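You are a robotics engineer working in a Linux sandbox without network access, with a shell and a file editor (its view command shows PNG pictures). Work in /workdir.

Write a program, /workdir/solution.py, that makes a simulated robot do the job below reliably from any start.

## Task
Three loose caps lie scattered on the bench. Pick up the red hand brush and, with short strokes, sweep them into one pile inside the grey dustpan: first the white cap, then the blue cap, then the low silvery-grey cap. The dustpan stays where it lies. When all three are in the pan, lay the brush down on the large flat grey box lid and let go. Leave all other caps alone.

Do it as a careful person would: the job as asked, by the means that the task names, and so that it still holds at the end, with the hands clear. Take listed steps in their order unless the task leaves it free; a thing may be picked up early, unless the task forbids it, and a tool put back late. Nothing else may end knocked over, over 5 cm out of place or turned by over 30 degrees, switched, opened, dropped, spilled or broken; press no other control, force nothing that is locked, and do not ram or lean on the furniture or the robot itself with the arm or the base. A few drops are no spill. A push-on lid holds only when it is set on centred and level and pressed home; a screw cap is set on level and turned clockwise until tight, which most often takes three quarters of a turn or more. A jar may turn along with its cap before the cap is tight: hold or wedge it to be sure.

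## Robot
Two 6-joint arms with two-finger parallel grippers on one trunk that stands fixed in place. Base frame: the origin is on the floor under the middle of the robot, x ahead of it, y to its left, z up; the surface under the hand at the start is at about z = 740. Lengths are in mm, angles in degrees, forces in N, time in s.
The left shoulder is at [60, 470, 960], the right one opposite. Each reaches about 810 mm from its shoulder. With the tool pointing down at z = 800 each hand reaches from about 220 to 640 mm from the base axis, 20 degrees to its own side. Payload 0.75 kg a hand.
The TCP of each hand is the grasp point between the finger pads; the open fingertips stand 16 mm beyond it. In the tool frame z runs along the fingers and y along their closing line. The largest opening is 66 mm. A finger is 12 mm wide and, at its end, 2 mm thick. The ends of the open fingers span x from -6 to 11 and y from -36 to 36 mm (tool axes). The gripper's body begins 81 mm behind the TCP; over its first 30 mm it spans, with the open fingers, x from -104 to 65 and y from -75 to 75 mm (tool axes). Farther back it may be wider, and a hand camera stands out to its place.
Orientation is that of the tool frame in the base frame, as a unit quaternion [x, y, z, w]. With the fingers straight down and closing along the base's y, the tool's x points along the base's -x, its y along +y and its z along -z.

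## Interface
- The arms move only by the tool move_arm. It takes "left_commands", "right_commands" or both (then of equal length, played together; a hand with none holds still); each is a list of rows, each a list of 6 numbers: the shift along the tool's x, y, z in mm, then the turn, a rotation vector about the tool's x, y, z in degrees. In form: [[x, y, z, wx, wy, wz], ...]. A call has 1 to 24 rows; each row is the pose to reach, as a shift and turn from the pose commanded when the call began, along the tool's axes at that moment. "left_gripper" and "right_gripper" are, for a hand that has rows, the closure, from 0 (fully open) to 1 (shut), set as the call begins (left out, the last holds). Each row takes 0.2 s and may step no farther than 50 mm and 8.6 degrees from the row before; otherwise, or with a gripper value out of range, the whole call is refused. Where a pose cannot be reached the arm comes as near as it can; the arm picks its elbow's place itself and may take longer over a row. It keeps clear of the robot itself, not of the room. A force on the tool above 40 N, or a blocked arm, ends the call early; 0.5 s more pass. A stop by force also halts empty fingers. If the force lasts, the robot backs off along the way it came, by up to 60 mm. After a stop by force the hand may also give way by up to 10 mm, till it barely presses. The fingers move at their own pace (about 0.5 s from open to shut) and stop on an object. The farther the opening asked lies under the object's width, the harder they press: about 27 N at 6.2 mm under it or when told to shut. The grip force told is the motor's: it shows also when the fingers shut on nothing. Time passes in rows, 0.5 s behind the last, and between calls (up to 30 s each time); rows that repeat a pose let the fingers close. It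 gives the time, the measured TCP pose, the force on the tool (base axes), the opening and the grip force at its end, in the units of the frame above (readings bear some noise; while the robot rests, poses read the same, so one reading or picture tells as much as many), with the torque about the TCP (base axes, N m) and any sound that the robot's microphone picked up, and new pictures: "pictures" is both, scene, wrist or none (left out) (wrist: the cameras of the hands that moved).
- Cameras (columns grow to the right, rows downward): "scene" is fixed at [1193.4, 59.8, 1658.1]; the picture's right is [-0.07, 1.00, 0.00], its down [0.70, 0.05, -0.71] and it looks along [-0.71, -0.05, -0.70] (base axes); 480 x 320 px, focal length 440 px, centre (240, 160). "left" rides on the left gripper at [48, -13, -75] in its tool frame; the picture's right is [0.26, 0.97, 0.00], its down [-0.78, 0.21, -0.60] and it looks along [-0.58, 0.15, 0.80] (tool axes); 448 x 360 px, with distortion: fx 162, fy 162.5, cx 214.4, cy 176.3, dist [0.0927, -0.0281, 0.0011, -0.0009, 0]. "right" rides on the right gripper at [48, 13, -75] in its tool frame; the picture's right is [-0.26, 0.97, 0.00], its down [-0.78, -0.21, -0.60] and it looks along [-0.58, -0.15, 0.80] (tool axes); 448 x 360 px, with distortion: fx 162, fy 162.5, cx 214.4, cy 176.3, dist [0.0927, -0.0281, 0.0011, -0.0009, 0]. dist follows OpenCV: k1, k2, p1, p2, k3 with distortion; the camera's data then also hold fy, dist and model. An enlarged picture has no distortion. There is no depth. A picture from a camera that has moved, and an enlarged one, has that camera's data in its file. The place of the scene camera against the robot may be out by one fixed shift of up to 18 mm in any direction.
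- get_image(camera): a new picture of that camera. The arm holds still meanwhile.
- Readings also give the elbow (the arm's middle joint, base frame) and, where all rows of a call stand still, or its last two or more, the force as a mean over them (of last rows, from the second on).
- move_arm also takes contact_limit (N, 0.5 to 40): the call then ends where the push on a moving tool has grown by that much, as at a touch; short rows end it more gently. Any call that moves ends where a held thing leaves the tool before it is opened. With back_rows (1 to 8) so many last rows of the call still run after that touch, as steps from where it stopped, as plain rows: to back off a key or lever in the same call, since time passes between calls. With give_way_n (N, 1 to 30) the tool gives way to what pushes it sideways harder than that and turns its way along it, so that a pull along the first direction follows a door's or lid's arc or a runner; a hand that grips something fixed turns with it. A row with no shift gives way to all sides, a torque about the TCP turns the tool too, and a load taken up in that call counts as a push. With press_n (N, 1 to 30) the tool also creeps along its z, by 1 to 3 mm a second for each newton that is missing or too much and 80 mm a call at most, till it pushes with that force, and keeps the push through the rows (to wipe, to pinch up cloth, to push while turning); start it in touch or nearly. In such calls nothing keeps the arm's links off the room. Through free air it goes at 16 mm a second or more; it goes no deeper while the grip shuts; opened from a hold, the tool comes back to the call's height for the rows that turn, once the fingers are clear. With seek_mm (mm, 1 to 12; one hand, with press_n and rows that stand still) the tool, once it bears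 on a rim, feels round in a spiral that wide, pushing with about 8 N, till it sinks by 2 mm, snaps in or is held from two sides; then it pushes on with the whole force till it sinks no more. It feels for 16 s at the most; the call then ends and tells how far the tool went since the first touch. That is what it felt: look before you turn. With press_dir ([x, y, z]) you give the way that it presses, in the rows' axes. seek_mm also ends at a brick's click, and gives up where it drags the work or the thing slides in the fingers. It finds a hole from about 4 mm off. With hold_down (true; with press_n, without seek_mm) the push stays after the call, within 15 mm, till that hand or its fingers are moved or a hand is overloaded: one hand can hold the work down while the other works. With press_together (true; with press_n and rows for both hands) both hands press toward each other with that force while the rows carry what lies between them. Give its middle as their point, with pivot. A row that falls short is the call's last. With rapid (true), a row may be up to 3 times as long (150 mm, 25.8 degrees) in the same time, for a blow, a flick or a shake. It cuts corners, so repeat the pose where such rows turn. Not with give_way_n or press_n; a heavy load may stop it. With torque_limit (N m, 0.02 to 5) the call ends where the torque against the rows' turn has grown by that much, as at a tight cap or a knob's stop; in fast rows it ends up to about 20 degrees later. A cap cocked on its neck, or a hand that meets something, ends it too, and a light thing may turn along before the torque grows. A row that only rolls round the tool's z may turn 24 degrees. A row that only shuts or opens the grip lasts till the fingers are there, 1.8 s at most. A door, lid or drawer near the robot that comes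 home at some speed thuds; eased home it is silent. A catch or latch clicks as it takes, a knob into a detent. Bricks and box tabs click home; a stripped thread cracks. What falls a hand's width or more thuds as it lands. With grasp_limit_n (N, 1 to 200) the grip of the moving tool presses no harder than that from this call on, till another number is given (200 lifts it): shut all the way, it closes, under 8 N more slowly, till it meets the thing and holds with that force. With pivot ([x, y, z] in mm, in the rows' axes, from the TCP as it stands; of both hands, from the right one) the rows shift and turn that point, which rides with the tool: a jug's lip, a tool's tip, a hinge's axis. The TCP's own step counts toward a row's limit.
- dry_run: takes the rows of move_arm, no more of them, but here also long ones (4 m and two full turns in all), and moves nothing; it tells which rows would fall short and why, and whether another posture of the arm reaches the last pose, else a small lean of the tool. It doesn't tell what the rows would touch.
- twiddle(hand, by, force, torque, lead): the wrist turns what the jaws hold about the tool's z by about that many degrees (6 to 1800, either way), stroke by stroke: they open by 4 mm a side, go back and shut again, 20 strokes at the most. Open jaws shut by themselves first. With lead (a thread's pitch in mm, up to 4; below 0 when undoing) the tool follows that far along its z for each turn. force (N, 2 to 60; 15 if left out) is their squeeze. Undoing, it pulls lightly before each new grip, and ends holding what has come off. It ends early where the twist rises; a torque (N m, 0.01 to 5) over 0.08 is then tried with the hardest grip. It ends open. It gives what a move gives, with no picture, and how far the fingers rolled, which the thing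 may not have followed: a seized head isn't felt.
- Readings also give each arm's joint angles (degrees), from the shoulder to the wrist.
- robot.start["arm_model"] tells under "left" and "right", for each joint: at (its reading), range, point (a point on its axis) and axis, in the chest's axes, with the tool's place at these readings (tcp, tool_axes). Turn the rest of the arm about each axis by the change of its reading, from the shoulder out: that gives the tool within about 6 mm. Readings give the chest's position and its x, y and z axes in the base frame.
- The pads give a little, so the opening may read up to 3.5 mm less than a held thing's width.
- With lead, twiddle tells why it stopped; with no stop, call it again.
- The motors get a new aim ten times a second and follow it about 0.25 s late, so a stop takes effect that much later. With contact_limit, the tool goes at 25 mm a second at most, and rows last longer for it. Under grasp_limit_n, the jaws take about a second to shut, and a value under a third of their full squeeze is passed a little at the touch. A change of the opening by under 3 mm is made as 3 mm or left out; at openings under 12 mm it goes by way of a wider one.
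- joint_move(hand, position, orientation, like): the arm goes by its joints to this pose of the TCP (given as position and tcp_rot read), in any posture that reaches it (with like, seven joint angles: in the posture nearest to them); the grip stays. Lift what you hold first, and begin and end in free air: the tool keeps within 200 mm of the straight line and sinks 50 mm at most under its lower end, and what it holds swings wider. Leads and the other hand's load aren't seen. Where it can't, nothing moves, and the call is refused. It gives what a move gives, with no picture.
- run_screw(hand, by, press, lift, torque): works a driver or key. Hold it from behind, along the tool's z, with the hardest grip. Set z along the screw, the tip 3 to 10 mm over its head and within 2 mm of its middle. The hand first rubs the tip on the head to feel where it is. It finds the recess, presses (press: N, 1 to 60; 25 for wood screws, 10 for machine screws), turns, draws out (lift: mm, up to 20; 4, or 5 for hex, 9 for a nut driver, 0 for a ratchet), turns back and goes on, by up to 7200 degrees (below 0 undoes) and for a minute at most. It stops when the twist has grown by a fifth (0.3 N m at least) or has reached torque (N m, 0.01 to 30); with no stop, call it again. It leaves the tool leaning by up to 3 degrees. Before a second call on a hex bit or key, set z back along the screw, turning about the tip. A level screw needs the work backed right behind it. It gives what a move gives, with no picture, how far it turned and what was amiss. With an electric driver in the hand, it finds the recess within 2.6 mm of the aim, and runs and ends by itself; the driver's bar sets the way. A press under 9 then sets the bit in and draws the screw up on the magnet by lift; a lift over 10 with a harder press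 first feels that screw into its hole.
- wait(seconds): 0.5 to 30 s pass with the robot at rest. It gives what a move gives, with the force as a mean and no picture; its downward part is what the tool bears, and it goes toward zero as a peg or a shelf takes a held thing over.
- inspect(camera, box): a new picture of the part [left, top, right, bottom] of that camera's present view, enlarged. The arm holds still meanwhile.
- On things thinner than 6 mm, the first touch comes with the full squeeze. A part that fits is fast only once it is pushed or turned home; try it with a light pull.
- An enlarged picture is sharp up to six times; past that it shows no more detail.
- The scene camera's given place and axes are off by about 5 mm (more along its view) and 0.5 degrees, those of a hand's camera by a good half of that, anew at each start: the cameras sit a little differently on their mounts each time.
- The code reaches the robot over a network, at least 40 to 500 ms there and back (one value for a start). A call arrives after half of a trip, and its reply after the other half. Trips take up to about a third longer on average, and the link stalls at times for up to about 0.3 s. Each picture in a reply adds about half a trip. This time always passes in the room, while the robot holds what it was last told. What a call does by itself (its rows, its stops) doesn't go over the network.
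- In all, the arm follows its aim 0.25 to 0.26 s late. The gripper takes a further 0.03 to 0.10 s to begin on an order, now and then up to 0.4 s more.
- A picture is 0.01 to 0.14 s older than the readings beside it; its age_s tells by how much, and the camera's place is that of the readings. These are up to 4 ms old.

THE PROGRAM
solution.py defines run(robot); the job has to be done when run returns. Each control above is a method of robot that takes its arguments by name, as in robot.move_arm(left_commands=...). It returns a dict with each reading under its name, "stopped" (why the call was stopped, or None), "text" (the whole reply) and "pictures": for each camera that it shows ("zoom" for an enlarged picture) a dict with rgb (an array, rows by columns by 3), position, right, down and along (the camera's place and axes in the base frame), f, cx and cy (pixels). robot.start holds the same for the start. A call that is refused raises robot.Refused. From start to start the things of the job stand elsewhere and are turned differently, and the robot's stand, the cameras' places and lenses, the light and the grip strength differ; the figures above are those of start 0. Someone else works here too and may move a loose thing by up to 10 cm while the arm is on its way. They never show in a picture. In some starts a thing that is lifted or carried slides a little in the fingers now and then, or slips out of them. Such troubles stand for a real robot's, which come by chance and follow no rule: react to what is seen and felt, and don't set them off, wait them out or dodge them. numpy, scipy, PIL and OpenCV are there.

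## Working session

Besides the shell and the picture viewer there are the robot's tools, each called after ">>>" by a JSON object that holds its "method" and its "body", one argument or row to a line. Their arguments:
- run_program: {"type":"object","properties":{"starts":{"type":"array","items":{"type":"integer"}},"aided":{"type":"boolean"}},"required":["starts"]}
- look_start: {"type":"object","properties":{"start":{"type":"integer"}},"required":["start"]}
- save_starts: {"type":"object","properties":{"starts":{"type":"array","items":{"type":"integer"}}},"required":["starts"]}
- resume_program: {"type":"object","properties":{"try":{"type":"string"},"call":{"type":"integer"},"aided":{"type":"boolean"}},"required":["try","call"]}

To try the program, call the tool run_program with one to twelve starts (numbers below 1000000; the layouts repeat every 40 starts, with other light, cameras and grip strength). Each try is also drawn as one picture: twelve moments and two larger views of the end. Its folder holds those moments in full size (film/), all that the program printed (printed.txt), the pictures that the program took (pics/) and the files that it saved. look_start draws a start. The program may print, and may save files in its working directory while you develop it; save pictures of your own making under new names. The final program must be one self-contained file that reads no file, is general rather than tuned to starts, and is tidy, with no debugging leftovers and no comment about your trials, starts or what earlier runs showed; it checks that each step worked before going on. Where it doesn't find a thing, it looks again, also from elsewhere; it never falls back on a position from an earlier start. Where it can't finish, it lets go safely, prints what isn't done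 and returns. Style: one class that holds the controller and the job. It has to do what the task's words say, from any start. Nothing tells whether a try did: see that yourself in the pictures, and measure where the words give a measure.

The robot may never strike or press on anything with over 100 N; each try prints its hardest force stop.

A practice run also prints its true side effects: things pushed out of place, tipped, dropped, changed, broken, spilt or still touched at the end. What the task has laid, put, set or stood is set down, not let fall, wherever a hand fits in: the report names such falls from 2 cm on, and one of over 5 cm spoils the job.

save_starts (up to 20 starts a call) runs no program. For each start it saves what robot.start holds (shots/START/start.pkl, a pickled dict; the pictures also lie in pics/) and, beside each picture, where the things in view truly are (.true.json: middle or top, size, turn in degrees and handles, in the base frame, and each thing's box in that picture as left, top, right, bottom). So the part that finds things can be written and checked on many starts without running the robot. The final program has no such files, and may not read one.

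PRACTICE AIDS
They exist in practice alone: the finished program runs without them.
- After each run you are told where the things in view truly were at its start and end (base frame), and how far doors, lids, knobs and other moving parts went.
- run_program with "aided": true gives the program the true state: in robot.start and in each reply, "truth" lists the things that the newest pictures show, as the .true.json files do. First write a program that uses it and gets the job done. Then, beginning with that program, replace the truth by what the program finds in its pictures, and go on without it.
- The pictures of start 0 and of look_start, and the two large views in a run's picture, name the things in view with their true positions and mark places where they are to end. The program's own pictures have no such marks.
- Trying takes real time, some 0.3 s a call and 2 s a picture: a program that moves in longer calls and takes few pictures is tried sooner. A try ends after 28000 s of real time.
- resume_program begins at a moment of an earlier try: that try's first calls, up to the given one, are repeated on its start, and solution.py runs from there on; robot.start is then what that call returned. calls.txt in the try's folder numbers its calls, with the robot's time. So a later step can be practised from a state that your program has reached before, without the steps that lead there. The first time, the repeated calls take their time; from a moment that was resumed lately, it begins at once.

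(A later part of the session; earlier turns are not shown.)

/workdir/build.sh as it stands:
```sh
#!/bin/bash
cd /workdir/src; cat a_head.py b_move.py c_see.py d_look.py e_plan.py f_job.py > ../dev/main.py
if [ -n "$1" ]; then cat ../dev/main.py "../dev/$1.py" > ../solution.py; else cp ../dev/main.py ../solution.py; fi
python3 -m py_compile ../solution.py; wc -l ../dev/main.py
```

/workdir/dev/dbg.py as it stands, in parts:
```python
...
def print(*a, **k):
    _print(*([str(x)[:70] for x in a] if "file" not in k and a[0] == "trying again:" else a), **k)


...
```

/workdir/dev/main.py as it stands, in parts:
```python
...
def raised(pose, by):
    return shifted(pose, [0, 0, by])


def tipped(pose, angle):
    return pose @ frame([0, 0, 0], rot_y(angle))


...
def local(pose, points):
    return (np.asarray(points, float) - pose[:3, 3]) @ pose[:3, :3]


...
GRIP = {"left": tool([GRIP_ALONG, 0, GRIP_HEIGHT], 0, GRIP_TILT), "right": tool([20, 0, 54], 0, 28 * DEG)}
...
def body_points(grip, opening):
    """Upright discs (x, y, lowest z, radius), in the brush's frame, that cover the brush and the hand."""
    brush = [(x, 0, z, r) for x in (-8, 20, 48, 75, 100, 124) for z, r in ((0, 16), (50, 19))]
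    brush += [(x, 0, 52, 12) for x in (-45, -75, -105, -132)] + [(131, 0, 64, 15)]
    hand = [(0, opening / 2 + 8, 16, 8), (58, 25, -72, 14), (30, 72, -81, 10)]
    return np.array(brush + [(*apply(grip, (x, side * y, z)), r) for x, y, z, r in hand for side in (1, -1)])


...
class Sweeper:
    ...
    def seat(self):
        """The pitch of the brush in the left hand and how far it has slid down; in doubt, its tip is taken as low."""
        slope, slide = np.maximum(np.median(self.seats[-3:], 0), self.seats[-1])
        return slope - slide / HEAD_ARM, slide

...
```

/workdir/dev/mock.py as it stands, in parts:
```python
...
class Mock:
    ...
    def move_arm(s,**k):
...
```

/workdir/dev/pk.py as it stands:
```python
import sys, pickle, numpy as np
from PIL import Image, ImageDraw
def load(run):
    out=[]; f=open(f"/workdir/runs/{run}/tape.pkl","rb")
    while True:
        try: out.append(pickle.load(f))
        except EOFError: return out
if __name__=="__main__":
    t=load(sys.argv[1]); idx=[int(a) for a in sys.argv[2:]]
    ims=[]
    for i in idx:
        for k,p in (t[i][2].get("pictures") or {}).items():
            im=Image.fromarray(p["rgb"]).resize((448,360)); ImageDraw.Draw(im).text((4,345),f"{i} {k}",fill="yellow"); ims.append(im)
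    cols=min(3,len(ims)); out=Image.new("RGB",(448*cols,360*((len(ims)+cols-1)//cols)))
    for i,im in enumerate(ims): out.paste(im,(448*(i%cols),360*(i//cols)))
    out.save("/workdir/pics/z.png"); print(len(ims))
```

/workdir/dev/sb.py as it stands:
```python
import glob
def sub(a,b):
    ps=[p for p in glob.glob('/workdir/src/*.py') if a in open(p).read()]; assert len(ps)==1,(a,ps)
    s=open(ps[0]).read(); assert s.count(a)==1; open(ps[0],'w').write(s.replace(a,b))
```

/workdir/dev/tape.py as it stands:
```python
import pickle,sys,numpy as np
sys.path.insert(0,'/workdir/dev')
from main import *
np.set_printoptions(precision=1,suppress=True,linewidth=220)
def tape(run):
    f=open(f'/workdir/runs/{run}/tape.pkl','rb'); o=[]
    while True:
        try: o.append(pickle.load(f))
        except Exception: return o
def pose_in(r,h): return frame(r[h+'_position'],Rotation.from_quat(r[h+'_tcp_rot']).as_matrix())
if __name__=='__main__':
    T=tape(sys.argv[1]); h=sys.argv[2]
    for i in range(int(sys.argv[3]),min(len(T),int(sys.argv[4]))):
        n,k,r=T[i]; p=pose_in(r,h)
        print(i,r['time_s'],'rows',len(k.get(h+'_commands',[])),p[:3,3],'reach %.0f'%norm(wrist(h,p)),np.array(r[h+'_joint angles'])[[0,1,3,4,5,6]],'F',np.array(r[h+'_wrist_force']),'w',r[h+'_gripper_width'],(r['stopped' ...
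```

View /workdir/runs/084_start717/film.png

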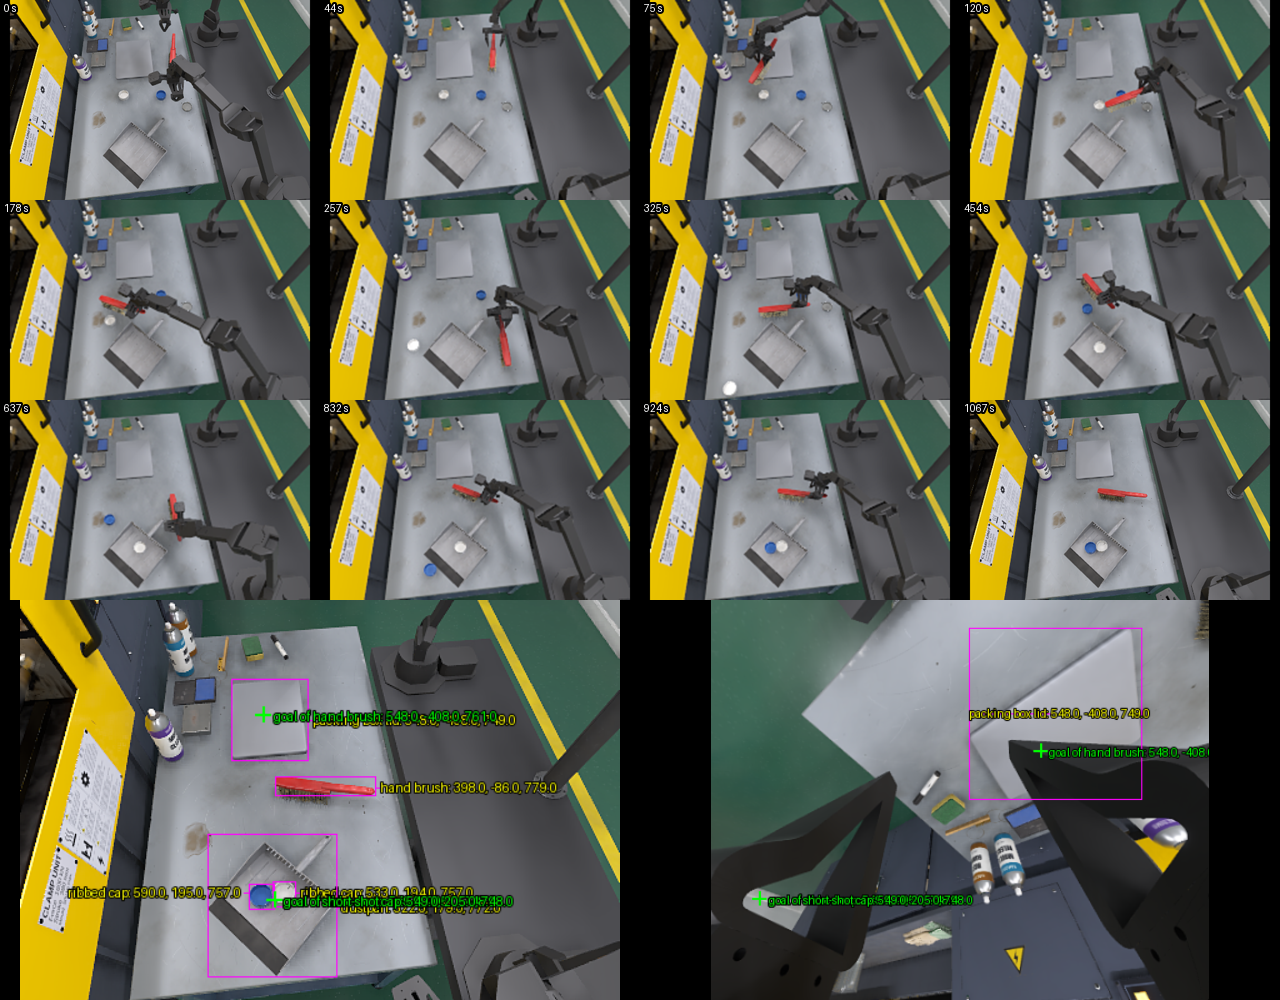

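```bash
cd /workdir/dev && python3 pk.py 084_start717 160 162 165 170 171 173 179 181 182 185 199 200; python3 tape.py 084_start717 left 157 200 | cut -c1-140;  python3 tape.py 084_start717 right 157 200 | cut -c1-140 | awk '$4>0'
```

```text
10
157 469.6 rows 22 [663.6 222.5 914. ] reach 530 [ 20.   39.1  69.1  14.6  31.  -17.2] F [-16.8   5.1  -0.9] w 21.5 
158 473.6 rows 11 [394.8 -56.3 937.1] reach 542 [ 62.3  37.3  64.3 -20.2  49.4  43.3] F [ 4.5 -7.9  2.2] w 0.0 stopped in row 11 
159 479.3 rows 24 [ 412.5  404.  1106.4] reach 464 [11.  -8.1 91.2 -0.8 84.2 15.1] F [15.3 -4.3  7. ] w 0.0 
160 481.2 rows 5 [ 336.5  533.5 1101. ] reach 439 [-14.5 -14.9  98.1   2.2  95.2   6.4] F [13.8  2.2  6.5] w 0.0 
161 485.4 rows 0 [ 334.9  534.4 1101. ] reach 439 [-14.8 -15.1  98.3   2.3  95.4   6.3] F [12.2  1.5  4.6] w 0.0 
162 489.6 rows 0 [ 334.3  534.4 1101. ] reach 439 [-14.8 -15.1  98.4   2.3  95.4   6.2] F [8.8 1.5 3. ] w 0.0 
163 495.2 rows 3 [ 333.8  534.3 1101. ] reach 439 [-14.9 -15.3  98.5   2.3  95.4   6.2] F [9.4 1.7 4.5] w 65.9 
164 499.4 rows 0 [ 333.3  534.2 1100.7] reach 438 [-14.9 -15.3  98.6   2.3  95.4   6.2] F [8.2 1.7 3.4] w 65.9 
165 504.2 rows 20 [373.  -26.3 978.8] reach 580 [ 52.3  41.2  45.   16.3  81.4 -52.4] F [-18.9  22.9  -7.3] w 65.9 
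166 510.2 rows 24 [279.3 -30.9 872.9] reach 459 [ 72.6  28.5  92.7 -31.8  34.4  62. ] F [ 2.2 -2.5  5.1] w 44.0 
167 511.2 rows 1 [273.  -22.6 861.2] reach 454 [ 74.8  29.3  94.3 -39.8  36.7  76.5] F [ 2.4 -2.9  4.6] w 44.0 
168 513.0 rows 8 [272.4 -22.3 796.6] reach 449 [ 74.9  36.8  95.6 -48.6  30.7  87.7] F [ 1.4 -4.5  5. ] w 44.0 
169 514.1 rows 0 [270.7 -17.1 793.9] reach 449 [ 74.9  36.8  95.6 -46.4  31.8  85. ] F [ 1.  -2.5 -5. ] w 44.0 
170 516.5 rows 7 [244.  -42.2 973.6] reach 532 [ 74.   28.2  68.1 -11.   69.   47.3] F [-6.4 20.1 -4.7] w 44.0 
171 520.1 rows 11 [ 239.1   83.4 1055.8] reach 396 [ 66.1  -9.6 109.5  -2.8  42.6   9.4] F [  5.  -14.6   4.5] w 44.0 
172 526.1 rows 3 [ 238.5   84.7 1055.1] reach 395 [ 65.9  -9.8 109.8  -2.5  42.5   9.2] F [ 1.8 -6.2 -2.2] w 65.9 
173 527.9 rows 4 [282.2  22.4 979.1] reach 479 [63.2 15.9 86.6  1.2 57.8  4.3] F [-8.4 15.7 -4.3] w 65.9 
174 530.4 rows 7 [304.8 -38.8 867.8] reach 570 [63.4 48.4 50.7  2.5 79.7 36.3] F [-12.4  25.8  -2.6] w 44.0 
175 532.9 rows 8 [308.  -43.8 765.5] reach 566 [63.5 57.5 53.3  2.2 67.9 36.5] F [ 3.5 -5.5  5. ] w 44.0 
176 535.8 rows 3 [307.8 -42.4 762.5] reach 565 [63.5 57.7 53.3  2.1 67.9 36.6] F [-0.8 -0.2  5.5] w 21.8 
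177 539.5 rows 17 [294.8 -14.  967.5] reach 572 [63.4 38.6 49.5  2.  90.7 36.2] F [  8.4 -16.2   6.5] w 0.0 stopped in row 10 
178 545.3 rows 24 [ 373.   374.6 1103.7] reach 471 [15.6 -6.6 89.3  2.2 95.9 17.7] F [15.  -4.6  8.2] w 0.0 
179 547.1 rows 5 [ 336.   530.9 1104.6] reach 442 [-14.  -15.1  97.6   2.2  95.9   6.3] F [14.   3.1  7. ] w 0.0 
180 551.2 rows 0 [ 334.8  531.9 1104.1] reach 441 [-14.3 -15.2  97.8   2.2  95.9   6.3] F [10.9  2.2  4.3] w 0.0 
181 554.9 rows 0 [ 334.3  531.8 1103.9] reach 441 [-14.3 -15.2  97.9   2.2  96.    6.2] F [8.7 1.9 2.5] w 0.0 
182 559.4 rows 0 [ 333.4  532.6 1103.6] reach 440 [-14.5 -15.3  98.    2.2  96.    6.1] F [10.6  2.2  6. ] w 0.0 
183 572.7 rows 3 [ 332.5  532.6 1103.8] reach 439 [-14.5 -15.6  98.3   2.2  95.9   6.1] F [9.4 2.3 4.1] w 65.9 
184 576.5 rows 0 [ 332.2  532.5 1103.8] reach 439 [-14.5 -15.7  98.3   2.2  95.8   6.1] F [7.9 2.2 3. ] w 65.9 
185 581.6 rows 21 [342.8 -38.1 978.2] reach 585 [ 54.6  43.3  41.3  18.5  86.4 -64.2] F [-18.7  25.8  -8.3] w 65.9 
186 587.5 rows 24 [279.3 -12.8 899.4] reach 515 [58.  33.3 74.9 22.5 65.6  0.7] F [-5.  10.3  2.5] w 43.7 
187 588.9 rows 3 [277.1 -44.6 885.2] reach 518 [59.  36.3 73.9 27.5 58.6 18.8] F [-7.4 13.8  1. ] w 43.7 
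188 591.6 rows 9 [274.8 -47.5 771. ] reach 508 [59.5 47.4 77.2 33.  45.6 10.6] F [-9.  16.7  5.8] w 43.7 
189 594.4 rows 3 [275.1 -49.4 771. ] reach 509 [59.6 47.6 76.8 32.9 45.6 10.6] F [-8.7 13.4  4.1] w 27.8 
190 598.0 rows 14 [ 237.7   19.7 1065.4] reach 569 [ 67.5  26.4  51.6   2.5 101.   38.3] F [ 12.  -26.    6.4] w 22.2 
191 599.4 rows 3 [ 237.7   22.1 1065.5] reach 568 [ 67.5  26.3  51.6   2.1 101.4  38.3] F [  8.4 -17.2   1.7] w 21.8 
192 605.1 rows 24 [ 263.7   56.5 1062.5] reach 477 [ 49.9   8.   87.2  35.7  71.8 107.2] F [ 12.9 -16.2   2.6] w 21.5 
193 606.7 rows 4 [ 340.1   47.4 1049.3] reach 454 [ 44.8   8.   94.   42.3  49.9 116.6] F [ 1.8 -1.1  5.2] w 21.5 
194 612.0 rows 22 [345.4 201.7 778.3] reach 341 [ 34.9  23.2 122.6  40.7  25.8  92.3] F [-8.8  9.7  7.7] w 21.8 
195 613.1 rows 1 [345.3 201.8 777.7] reach 342 [ 34.9  23.3 122.6  40.4  26.   92.6] F [ 3.7 -6.3 -5.4] w 21.5 
196 615.3 rows 3 [344.6 203.7 777.5] reach 342 [ 34.8  23.2 122.6  39.5  26.4  93.2] F [ 2.  -1.8 -5.5] w 26.6 
197 617.0 rows 3 [344.8 203.2 777.9] reach 342 [ 34.7  23.2 122.6  40.2  26.4  92.3] F [ 6.4 -4.9 -4.3] w 43.7 
198 619.0 rows 6 [341.2 202.9 870.5] reach 351 [ 34.8   9.1 120.4  27.3  39.8 107.7] F [ -0.9   1.3 -11.2] w 43.7 
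199 623.0 rows 15 [299.6  97.5 976.4] reach 458 [ 63.3  11.4  93.  -14.7  66.8  69.2] F [-7.5 14.5 -3.1] w 43.7 
161 485.4 rows 16 [ 471.9 -110.   971.9] reach 541 [ 36.5  30.4  64.7  13.6  72.6 -42.5] F [-17.2 -12.8  -5.2] w 65.9 
162 489.6 rows 15 [ 276.3  -80.7 1051.2] reach 482 [ 57.6   6.1  85.8   7.9  72.6 -20.3] F [10.8 14.1  5.4] w 65.9 
164 499.4 rows 16 [ 322.7 -535.  1099.2] reach 437 [-15.8 -15.3  98.8   2.5  98.2   2.3] F [13.6 -3.4  6.4] w 65.9 
180 551.2 rows 16 [384.4 -98.1 972.5] reach 544 [47.6 30.1 63.4  3.2 88.9 45.7] F [-14.9 -15.9  -6. ] w 65.9 
181 554.9 rows 12 [261.1 -31.6 964.2] reach 489 [ 78.5  22.5  83.7 -34.9  73.2  88.2] F [ 4.  20.1 -1.5] w 65.9 
182 559.4 rows 8 [ 217.  -129.8 1049.1] reach 430 [ 68.   -6.4 100.7  -5.6  71.4  22.9] F [ 6.  14.2  2.9] w 65.9 
184 576.5 rows 14 [ 324.4 -537.7 1101.7] reach 442 [-15.7 -14.5  97.6   1.9  99.1   2.2] F [ 2.4  0.  -8.1] w 65.9 
```

View /workdir/pics/z.png

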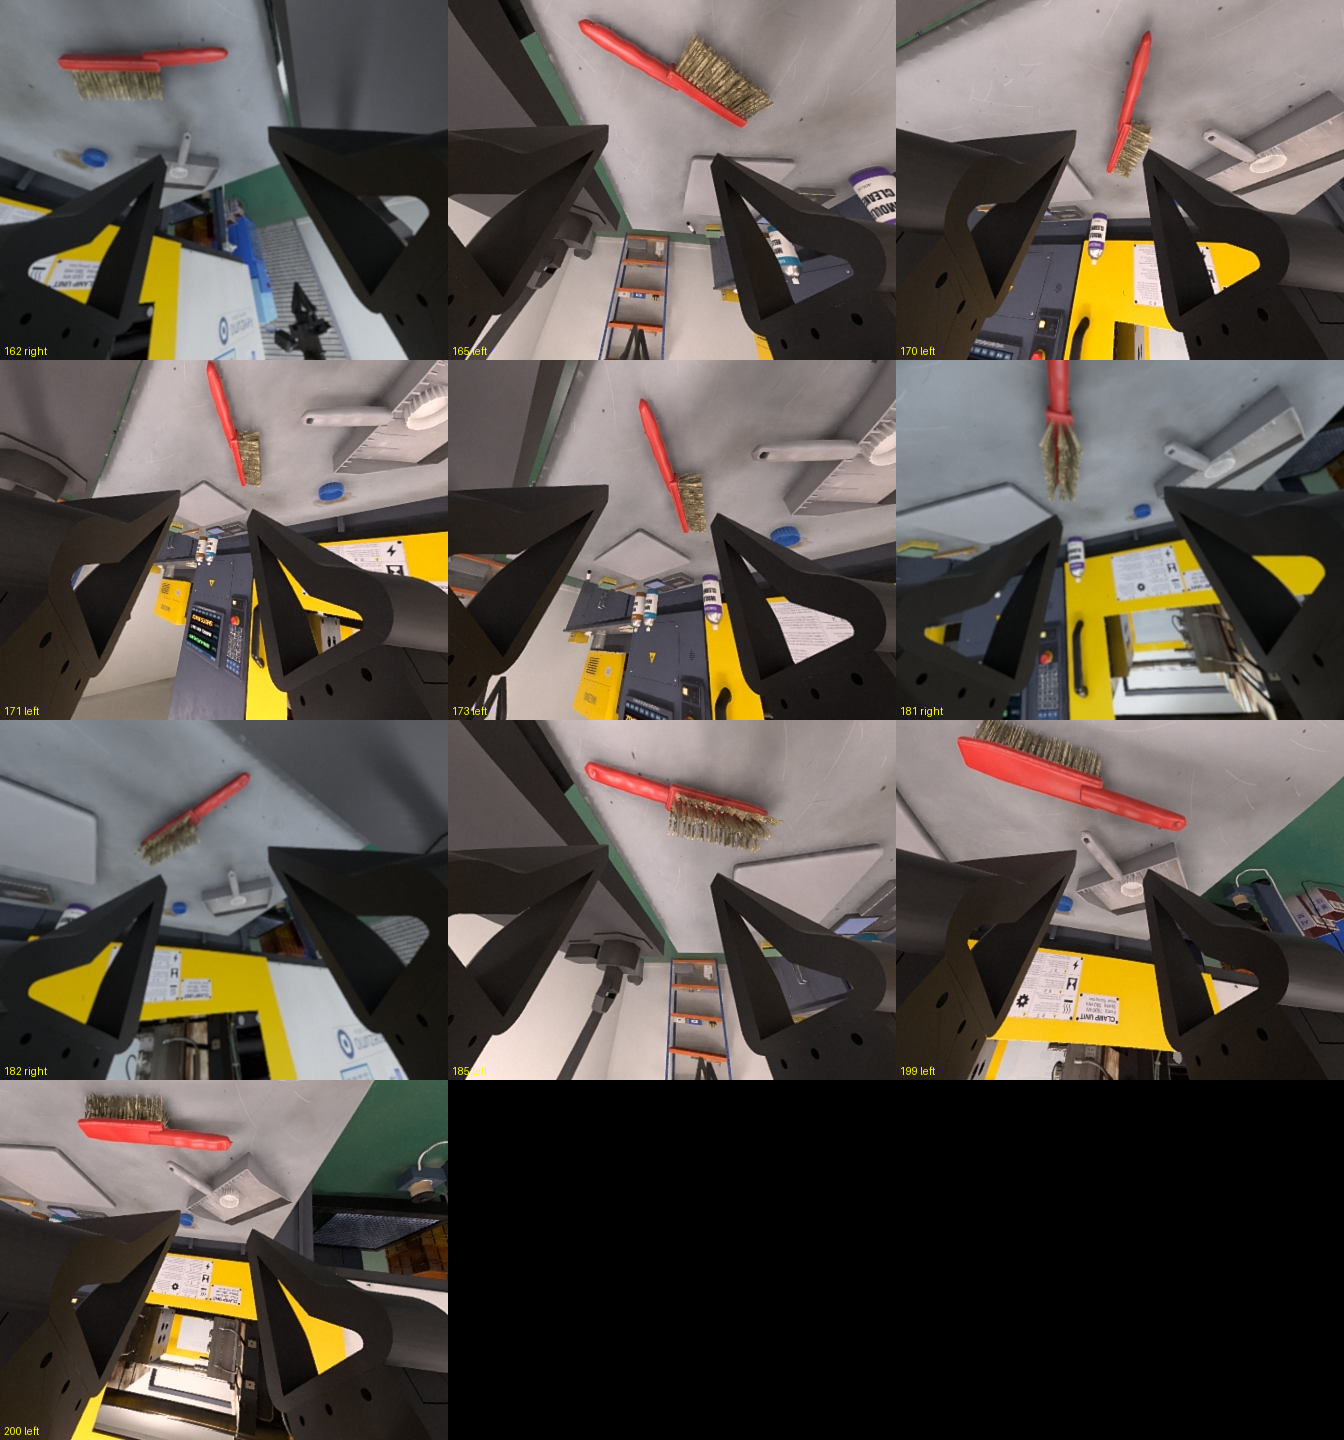

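```bash
cd /workdir/dev && cat > ed.py <<'E'
from sb import sub
sub('''            points = np.vstack([points, local(self.grip, body_points(self.grip, 0)[:, :3])])
''','''            pitch, slide = np.maximum(self.seat(), 0) if self.grip is GRIP["left"] else (0, 0)
            grip = raised(tipped(self.grip, -pitch), slide)
            points = np.vstack([points, local(grip, body_points(grip, 0)[:, :3])])
''')
E
PYTHONPATH=. python3 ed.py; cd .. ; ./build.sh; cat > solution.py <<'E'
import pickle, numpy as np
def run(robot):
    f=open('/workdir/runs/084_start672/tape.pkl','rb'); T=[]
    for _ in range(20): T.append(pickle.load(f))
    m=robot.move_arm(**T[11][1]); print(m['right_position'])
    robot.wait(seconds=2)
E
```

```text
1815 ../dev/main.py
```

>>> {"method": "resume_program", "body": {
  "try": "084_start672",
  "call": 10,
  "aided": true
}}

```text
start 672: the program ran to its end; ended at 46 s after 2 calls; force stops 0; side effects: box lid was pushed out of place; picture: runs/087_start672/film.png
truly, at the start (base frame, mm): hand brush middle [350.0, -178.0, 770.0], turned -116.0 degrees; ribbed cap middle [575.0, -25.0, 753.0], turned -38.0 degrees; dustpan middle [442.0, 395.0, 772.0], turned -16.0 degrees; ribbed cap middle [359.0, 72.0, 753.0], turned -126.0 degrees; short-shot cap middle [229.0, 154.0, 748.0], turned -159.0 degrees; packing box lid middle [540.0, -240.0, 749.0], turned -90.0 degrees
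truly, at the end (base frame, mm): hand brush middle [350.0, -178.0, 770.0], turned -116.0 degrees; ribbed cap middle [575.0, -25.0, 753.0], turned -38.0 degrees; dustpan middle [442.0, 395.0, 772.0], turned -16.0 degrees; ribbed cap middle [359.0, 72.0, 753.0], turned -126.0 degrees; short-shot cap middle [229.0, 154.0, 748.0], turned -159.0 degrees; packing box lid middle [510.0, -317.0, 749.0], turned -90.0 degrees; spare wear plate middle [730.0, -270.0, 751.0], turned -90.0 degrees; mould cleaner spray can middle [800.0, -145.0, 829.0], turned 175.0 degrees
truly, parts that move: mould cleaner spray button slides from 0 (shut) to 3 (open) mm: -0 at the start, -0 to -0 on the way, -0 at the end
[375.4, -109.6, 756.5]
```

```bash
cd /workdir && ./build.sh dbg; awk 'length>120' src/*.py
```

```text
1815 ../dev/main.py
```

>>> {"method": "run_program", "body": {
  "starts": [804,757,740,741,742,743,745,746,747,748,749,752]
}}

```text
start 804: the program ran to its end; ended at 1806 s after 701 calls; force stops 2, the hardest at 40 N; side effects: none; picture: runs/088_start804/film.png
truly, at the start (base frame, mm): hand brush middle [379.0, -182.0, 779.0], turned 100.0 degrees; ribbed cap middle [526.0, -41.0, 753.0], turned 153.0 degrees; dustpan middle [573.0, 293.0, 772.0], turned 62.0 degrees; ribbed cap middle [400.0, 10.0, 753.0], turned -90.0 degrees; short-shot cap middle [264.0, 94.0, 748.0], turned 130.0 degrees; packing box lid middle [567.0, -292.0, 749.0], turned 87.0 degrees
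truly, at the end (base frame, mm): hand brush middle [567.0, -289.0, 797.0], turned 102.0 degrees; ribbed cap middle [596.0, 318.0, 757.0], turned 143.0 degrees; dustpan middle [572.0, 293.0, 772.0], turned 62.0 degrees; ribbed cap middle [658.0, 336.0, 757.0], turned -118.0 degrees; short-shot cap middle [611.0, 373.0, 753.0], turned 117.0 degrees; packing box lid middle [567.0, -292.0, 749.0], turned 87.0 degrees; marker pen middle [490.0, -650.0, 749.0], turned -70.0 degrees; sponge middle [590.0, -640.0, 756.0]
truly, parts that move: right bench drawer slides from 0 (shut) to 360 (open) mm: 0 at the start, 0 to 0 on the way, 0 at the end; mould cleaner spray button slides from 0 (shut) to 3 (open) mm: -0 at the start, -0 to -0 on the way, -0 at the end; mould release spray button slides from 0 (shut) to 3 (open) mm: -0 at the start, -0 to -0 on the way, -0 at the end; rust guard spray button slides from 0 (shut) to 3 (open) mm: -0 at the start, -0 to -0 on the way, -0 at the end; power off button slides from 0 (shut) to 3 (open) mm: -0 at the start, -0 to -0 on the way, -0 at the end
trying again: stopped in row 5 (left hand): the force on the tool passed its limit a
trying again: stopped in row 23 (left hand): the force on the tool passed its limit 
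trying again: the brush isn't where it was
calls 701 swept 3 laid True wall 1410

start 757: the program ran to its end; ended at 1016 s after 370 calls; force stops 1, the hardest at 40 N; side effects: hand brush was dropped, not set down; picture: runs/088_start757/film.png
truly, at the start (base frame, mm): hand brush middle [289.0, -409.0, 779.0], turned 80.0 degrees; ribbed cap middle [619.0, -124.0, 753.0], turned -173.0 degrees; dustpan middle [526.0, 182.0, 772.0], turned 44.0 degrees; ribbed cap middle [402.0, -101.0, 753.0], turned -125.0 degrees; short-shot cap middle [263.0, -11.0, 748.0], turned -112.0 degrees; packing box lid middle [548.0, -408.0, 749.0], turned -90.0 degrees
truly, at the end (base frame, mm): hand brush middle [263.0, -157.0, 758.0], turned -43.0 degrees; ribbed cap middle [533.0, 202.0, 757.0], turned -162.0 degrees; dustpan middle [526.0, 182.0, 772.0], turned 44.0 degrees; ribbed cap middle [590.0, 195.0, 757.0], turned -143.0 degrees; packing box lid middle [548.0, -408.0, 749.0], turned -90.0 degrees; marker pen middle [490.0, -750.0, 749.0], turned -70.0 degrees
truly, parts that move: mould cleaner spray button slides from 0 (shut) to 3 (open) mm: -0 at the start, -0 to -0 on the way, -0 at the end; left bench drawer slides from 0 (shut) to 360 (open) mm: 0 at the start, 0 to 0 on the way, 0 at the end
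trying again: stopped in row 3 (left hand): the force on the tool passed its limit a
trying again: the brush left the hand
trying again: the grip missed the brush
stopping: no hand reaches the brush; not done: the grey cap isn't in the pan, the brush isn't on the lid
calls 370 swept 2 laid False wall 863

start 740: the program ran to its end; ended at 401 s after 141 calls; force stops 0; side effects: none; picture: runs/088_start740/film.png
truly, at the start (base frame, mm): hand brush middle [267.0, -292.0, 779.0], turned 79.0 degrees; ribbed cap middle [559.0, 12.0, 753.0], turned -64.0 degrees; dustpan middle [484.0, 256.0, 772.0], turned -82.0 degrees; ribbed cap middle [361.0, 12.0, 753.0], turned -98.0 degrees; short-shot cap middle [276.0, 103.0, 748.0], turned -24.0 degrees; packing box lid middle [504.0, -228.0, 749.0], turned 103.0 degrees
truly, at the end (base frame, mm): hand brush middle [499.0, -219.0, 797.0], turned 119.0 degrees; ribbed cap middle [485.0, 252.0, 757.0], turned -71.0 degrees; dustpan middle [482.0, 272.0, 772.0], turned -82.0 degrees; ribbed cap middle [455.0, 204.0, 757.0], turned -105.0 degrees; short-shot cap middle [512.0, 187.0, 753.0], turned -16.0 degrees; packing box lid middle [504.0, -228.0, 749.0], turned 103.0 degrees; marker pen middle [440.0, -650.0, 749.0], turned -70.0 degrees; sponge middle [540.0, -640.0, 756.0]
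truly, parts that move: mould cleaner spray button slides from 0 (shut) to 3 (open) mm: -0 at the start, -0 to -0 on the way, -0 at the end; mould release spray button slides from 0 (shut) to 3 (open) mm: -0 at the start, -0 to -0 on the way, -0 at the end
calls 141 swept 3 laid True wall 376

start 741: the program ran to its end; ended at 885 s after 352 calls; force stops 0; side effects: none; picture: runs/088_start741/film.png
truly, at the start (base frame, mm): hand brush middle [328.0, -228.0, 779.0], turned 104.0 degrees; ribbed cap middle [610.0, 97.0, 753.0], turned -142.0 degrees; dustpan middle [551.0, 448.0, 772.0], turned 176.0 degrees; ribbed cap middle [334.0, 55.0, 753.0], turned -105.0 degrees; short-shot cap middle [344.0, 168.0, 748.0], turned -177.0 degrees; packing box lid middle [522.0, -320.0, 749.0], turned 88.0 degrees
truly, at the end (base frame, mm): hand brush middle [520.0, -311.0, 797.0], turned 103.0 degrees; ribbed cap middle [548.0, 468.0, 757.0], turned -106.0 degrees; dustpan middle [563.0, 449.0, 772.0], turned 178.0 degrees; ribbed cap middle [514.0, 423.0, 757.0], turned -114.0 degrees; short-shot cap middle [477.0, 467.0, 753.0], turned -156.0 degrees; packing box lid middle [522.0, -320.0, 749.0], turned 88.0 degrees; marker pen middle [440.0, -600.0, 749.0], turned -70.0 degrees; sponge middle [540.0, -590.0, 756.0]
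truly, parts that move: mould release spray button slides from 0 (shut) to 3 (open) mm: -0 at the start, -0 to -0 on the way, -0 at the end; mould cleaner spray button slides from 0 (shut) to 3 (open) mm: -0 at the start, -0 to -0 on the way, -0 at the end; rust guard spray button slides from 0 (shut) to 3 (open) mm: -0 at the start, -0 to -0 on the way, -0 at the end
calls 352 swept 3 laid True wall 742

start 742: the program ran to its end; ended at 551 s after 187 calls; force stops 0; side effects: none; picture: runs/088_start742/film.png
truly, at the start (base frame, mm): hand brush middle [424.0, -251.0, 779.0], turned -97.0 degrees; ribbed cap middle [584.0, 71.0, 753.0], turned 178.0 degrees; dustpan middle [616.0, 387.0, 772.0], turned -160.0 degrees; ribbed cap middle [410.0, 91.0, 753.0], turned -116.0 degrees; short-shot cap middle [310.0, 151.0, 748.0], turned 83.0 degrees; packing box lid middle [590.0, -240.0, 749.0], turned -90.0 degrees
truly, at the end (base frame, mm): hand brush middle [592.0, -231.0, 797.0], turned 105.0 degrees; ribbed cap middle [589.0, 373.0, 757.0], turned 170.0 degrees; dustpan middle [619.0, 389.0, 772.0], turned -159.0 degrees; ribbed cap middle [586.0, 313.0, 757.0], turned -131.0 degrees; short-shot cap middle [539.0, 346.0, 753.0], turned 44.0 degrees; packing box lid middle [590.0, -240.0, 749.0], turned -90.0 degrees; marker pen middle [490.0, -600.0, 749.0], turned -70.0 degrees; sponge middle [590.0, -590.0, 756.0]
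truly, parts that move: right bench drawer slides from 0 (shut) to 360 (open) mm: 0 at the start, 0 to 0 on the way, 0 at the end; mould cleaner spray button slides from 0 (shut) to 3 (open) mm: -0 at the start, -0 to -0 on the way, -0 at the end; left bench drawer slides from 0 (shut) to 360 (open) mm: 0 at the start, 0 to 0 on the way, 0 at the end
calls 187 swept 3 laid True wall 471

start 743: the program ran to its end; ended at 743 s after 237 calls; force stops 0; side effects: none; picture: runs/088_start743/film.png
truly, at the start (base frame, mm): hand brush middle [361.0, -357.0, 779.0], turned 1.0 degrees; ribbed cap middle [597.0, 28.0, 753.0], turned 48.0 degrees; dustpan middle [688.0, 329.0, 772.0], turned 134.0 degrees; ribbed cap middle [433.0, -5.0, 753.0], turned 146.0 degrees; short-shot cap middle [315.0, 100.0, 748.0], turned 93.0 degrees; packing box lid middle [640.0, -290.0, 749.0], turned -90.0 degrees; left bench drawer middle [383.0, 150.0, 616.0], slid to 0.0 (shut 0.0, open 360.0)
truly, at the end (base frame, mm): hand brush middle [653.0, -286.0, 797.0], turned -124.0 degrees; ribbed cap middle [674.0, 344.0, 757.0], turned 44.0 degrees; dustpan middle [689.0, 328.0, 772.0], turned 134.0 degrees; ribbed cap middle [617.0, 348.0, 757.0], turned 175.0 degrees; short-shot cap middle [647.0, 396.0, 753.0], turned 162.0 degrees; packing box lid middle [658.0, -288.0, 749.0], turned -93.0 degrees; marker pen middle [540.0, -650.0, 749.0], turned -70.0 degrees
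truly, parts that move: left bench drawer slides from 0 (shut) to 360 (open) mm: 0 at the start, 0 to 0 on the way, 0 at the end; right bench drawer slides from 0 (shut) to 360 (open) mm: 0 at the start, 0 to 0 on the way, 0 at the end; mould cleaner spray button slides from 0 (shut) to 3 (open) mm: -0 at the start, -0 to -0 on the way, -0 at the end; mould release spray button slides from 0 (shut) to 3 (open) mm: -0 at the start, -0 to -0 on the way, -0 at the end
trying again: the brush left the hand
trying again: the brush left the hand
calls 237 swept 3 laid True wall 598

start 745: the program ran to its end; ended at 676 s after 250 calls; force stops 0; side effects: none; picture: runs/088_start745/film.png
truly, at the start (base frame, mm): hand brush middle [320.0, -291.0, 779.0], turned 32.0 degrees; ribbed cap middle [614.0, 99.0, 753.0], turned -161.0 degrees; dustpan middle [604.0, 387.0, 772.0], turned 165.0 degrees; ribbed cap middle [400.0, 110.0, 753.0], turned -90.0 degrees; short-shot cap middle [293.0, 202.0, 748.0], turned -39.0 degrees; packing box lid middle [590.0, -190.0, 749.0], turned -90.0 degrees
truly, at the end (base frame, mm): hand brush middle [589.0, -190.0, 797.0], turned -120.0 degrees; ribbed cap middle [587.0, 390.0, 757.0], turned -158.0 degrees; dustpan middle [610.0, 387.0, 772.0], turned 166.0 degrees; ribbed cap middle [532.0, 360.0, 757.0], turned -108.0 degrees; short-shot cap middle [537.0, 418.0, 753.0], turned -68.0 degrees; packing box lid middle [590.0, -190.0, 749.0], turned -90.0 degrees; marker pen middle [490.0, -550.0, 749.0], turned -70.0 degrees; sponge middle [590.0, -540.0, 756.0]
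truly, parts that move: mould release spray button slides from 0 (shut) to 3 (open) mm: -0 at the start, -0 to -0 on the way, -0 at the end; mould cleaner spray button slides from 0 (shut) to 3 (open) mm: -0 at the start, -0 to -0 on the way, -0 at the end; right bench drawer slides from 0 (shut) to 360 (open) mm: 0 at the start, 0 to 0 on the way, 0 at the end; power off button slides from 0 (shut) to 3 (open) mm: -0 at the start, -0 to -0 on the way, -0 at the end; power on button slides from 0 (shut) to 3 (open) mm: -0 at the start, -0 to -0 on the way, -0 at the end; emergency stop button slides from 0 (shut) to 6 (open) mm: 0 at the start, 0 to 0 on the way, 0 at the end
calls 250 swept 3 laid True wall 600

start 746: the program ran to its end; ended at 878 s after 359 calls; force stops 0; side effects: none; picture: runs/088_start746/film.png
truly, at the start (base frame, mm): hand brush middle [322.0, -224.0, 779.0], turned -153.0 degrees; ribbed cap middle [600.0, 56.0, 753.0], turned 179.0 degrees; dustpan middle [664.0, 377.0, 772.0], turned 129.0 degrees; ribbed cap middle [409.0, 62.0, 753.0], turned 161.0 degrees; short-shot cap middle [256.0, 132.0, 748.0], turned 152.0 degrees; packing box lid middle [590.0, -240.0, 749.0], turned -90.0 degrees
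truly, at the end (base frame, mm): hand brush middle [585.0, -243.0, 797.0], turned 105.0 degrees; ribbed cap middle [667.0, 408.0, 757.0], turned -149.0 degrees; dustpan middle [667.0, 375.0, 772.0], turned 129.0 degrees; ribbed cap middle [610.0, 399.0, 757.0], turned -178.0 degrees; short-shot cap middle [630.0, 453.0, 753.0], turned 152.0 degrees; packing box lid middle [590.0, -240.0, 749.0], turned -90.0 degrees; marker pen middle [490.0, -600.0, 749.0], turned -70.0 degrees; sponge middle [590.0, -590.0, 756.0]
truly, parts that move: right bench drawer slides from 0 (shut) to 360 (open) mm: 0 at the start, 0 to 0 on the way, 0 at the end; mould cleaner spray button slides from 0 (shut) to 3 (open) mm: -0 at the start, -0 to -0 on the way, -0 at the end; left bench drawer slides from 0 (shut) to 360 (open) mm: 0 at the start, 0 to 0 on the way, 0 at the end
calls 359 swept 3 laid True wall 744

start 747: the program ran to its end; ended at 463 s after 152 calls; force stops 0; side effects: none; picture: runs/088_start747/film.png
truly, at the start (base frame, mm): hand brush middle [292.0, -346.0, 779.0], turned 54.0 degrees; ribbed cap middle [592.0, -13.0, 753.0], turned 91.0 degrees; dustpan middle [524.0, 424.0, 772.0], turned -159.0 degrees; ribbed cap middle [385.0, 61.0, 753.0], turned 124.0 degrees; short-shot cap middle [310.0, 160.0, 748.0], turned 127.0 degrees; packing box lid middle [561.0, -237.0, 749.0], turned 80.0 degrees; left bench drawer middle [333.0, 200.0, 616.0], slid to 0.0 (shut 0.0, open 360.0)
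truly, at the end (base frame, mm): hand brush middle [560.0, -233.0, 797.0], turned 95.0 degrees; ribbed cap middle [503.0, 412.0, 757.0], turned 110.0 degrees; dustpan middle [527.0, 425.0, 772.0], turned -158.0 degrees; ribbed cap middle [500.0, 353.0, 757.0], turned 112.0 degrees; short-shot cap middle [450.0, 380.0, 753.0], turned 97.0 degrees; packing box lid middle [561.0, -237.0, 749.0], turned 80.0 degrees; marker pen middle [490.0, -600.0, 749.0], turned -70.0 degrees; sponge middle [590.0, -590.0, 756.0]
truly, parts that move: left bench drawer slides from 0 (shut) to 360 (open) mm: 0 at the start, 0 to 0 on the way, 0 at the end; right bench drawer slides from 0 (shut) to 360 (open) mm: 0 at the start, 0 to 0 on the way, 0 at the end; mould cleaner spray button slides from 0 (shut) to 3 (open) mm: -0 at the start, -0 to -0 on the way, -0 at the end; power off button slides from 0 (shut) to 3 (open) mm: -0 at the start, -0 to -0 on the way, -0 at the end; power on button slides from 0 (shut) to 3 (open) mm: -0 at the start, -0 to -0 on the way, -0 at the end; emergency stop button slides from 0 (shut) to 6 (open) mm: 0 at the start, 0 to 0 on the way, 0 at the end
calls 152 swept 3 laid True wall 439

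start 748: the program ran to its end; ended at 501 s after 203 calls; force stops 0; side effects: none; picture: runs/088_start748/film.png
truly, at the start (base frame, mm): hand brush middle [325.0, -144.0, 779.0], turned 28.0 degrees; ribbed cap middle [650.0, 112.0, 753.0], turned -116.0 degrees; dustpan middle [608.0, 429.0, 772.0], turned -112.0 degrees; ribbed cap middle [405.0, 121.0, 753.0], turned 59.0 degrees; short-shot cap middle [313.0, 202.0, 748.0], turned -100.0 degrees; packing box lid middle [590.0, -190.0, 749.0], turned -90.0 degrees
truly, at the end (base frame, mm): hand brush middle [587.0, -189.0, 797.0], turned -119.0 degrees; ribbed cap middle [597.0, 409.0, 757.0], turned -99.0 degrees; dustpan middle [608.0, 429.0, 772.0], turned -112.0 degrees; ribbed cap middle [648.0, 371.0, 757.0], turned 36.0 degrees; short-shot cap middle [581.0, 354.0, 753.0], turned -32.0 degrees; packing box lid middle [590.0, -190.0, 749.0], turned -90.0 degrees; marker pen middle [490.0, -550.0, 749.0], turned -70.0 degrees; sponge middle [590.0, -540.0, 756.0]
truly, parts that move: mould release spray button slides from 0 (shut) to 3 (open) mm: -0 at the start, -0 to -0 on the way, -0 at the end; right bench drawer slides from 0 (shut) to 360 (open) mm: 0 at the start, 0 to 0 on the way, 0 at the end; mould cleaner spray button slides from 0 (shut) to 3 (open) mm: -0 at the start, -0 to -0 on the way, -0 at the end; left bench drawer slides from 0 (shut) to 360 (open) mm: 0 at the start, 0 to 0 on the way, 0 at the end; power off button slides from 0 (shut) to 3 (open) mm: -0 at the start, -0 to -0 on the way, -0 at the end; power on button slides from 0 (shut) to 3 (open) mm: -0 at the start, -0 to -0 on the way, -0 at the end; emergency stop button slides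 from 0 (shut) to 6 (open) mm: 0 at the start, 0 to 0 on the way, 0 at the end
calls 203 swept 3 laid True wall 465

start 749: the program ran to its end; ended at 484 s after 140 calls; force stops 0; side effects: none; picture: runs/088_start749/film.png
truly, at the start (base frame, mm): hand brush middle [327.0, -217.0, 779.0], turned -86.0 degrees; ribbed cap middle [639.0, -80.0, 753.0], turned 114.0 degrees; dustpan middle [679.0, 266.0, 772.0], turned 174.0 degrees; ribbed cap middle [413.0, 7.0, 753.0], turned -140.0 degrees; short-shot cap middle [342.0, 103.0, 748.0], turned -65.0 degrees; packing box lid middle [584.0, -324.0, 749.0], turned -88.0 degrees
truly, at the end (base frame, mm): hand brush middle [582.0, -324.0, 797.0], turned 108.0 degrees; ribbed cap middle [661.0, 272.0, 757.0], turned 121.0 degrees; dustpan middle [686.0, 264.0, 772.0], turned 173.0 degrees; ribbed cap middle [616.0, 234.0, 757.0], turned -132.0 degrees; short-shot cap middle [597.0, 287.0, 753.0], turned -88.0 degrees; packing box lid middle [584.0, -324.0, 749.0], turned -88.0 degrees; marker pen middle [490.0, -650.0, 749.0], turned -70.0 degrees; sponge middle [590.0, -640.0, 756.0]
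truly, parts that move: mould cleaner spray button slides from 0 (shut) to 3 (open) mm: -0 at the start, -0 to -0 on the way, -0 at the end; power off button slides from 0 (shut) to 3 (open) mm: -0 at the start, -0 to -0 on the way, -0 at the end; rust guard spray button slides from 0 (shut) to 3 (open) mm: -0 at the start, -0 to -0 on the way, -0 at the end
calls 140 swept 3 laid True wall 422

start 752: the program ran to its end; ended at 713 s after 269 calls; force stops 0; side effects: none; picture: runs/088_start752/film.png
truly, at the start (base frame, mm): hand brush middle [350.0, -178.0, 770.0], turned -116.0 degrees; ribbed cap middle [575.0, -25.0, 753.0], turned -38.0 degrees; dustpan middle [442.0, 395.0, 772.0], turned -16.0 degrees; ribbed cap middle [359.0, 72.0, 753.0], turned -126.0 degrees; short-shot cap middle [229.0, 154.0, 748.0], turned -159.0 degrees; packing box lid middle [540.0, -240.0, 749.0], turned -90.0 degrees
truly, at the end (base frame, mm): hand brush middle [540.0, -245.0, 797.0], turned 106.0 degrees; ribbed cap middle [470.0, 374.0, 757.0], turned -38.0 degrees; dustpan middle [442.0, 395.0, 772.0], turned -16.0 degrees; ribbed cap middle [524.0, 392.0, 757.0], turned -129.0 degrees; short-shot cap middle [517.0, 335.0, 753.0], turned 175.0 degrees; packing box lid middle [540.0, -240.0, 749.0], turned -90.0 degrees; marker pen middle [440.0, -600.0, 749.0], turned -70.0 degrees; sponge middle [540.0, -590.0, 756.0]
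truly, parts that move: mould release spray button slides from 0 (shut) to 3 (open) mm: -0 at the start, -0 to -0 on the way, -0 at the end; mould cleaner spray button slides from 0 (shut) to 3 (open) mm: -0 at the start, -0 to -0 on the way, -0 at the end
calls 269 swept 3 laid True wall 665
```

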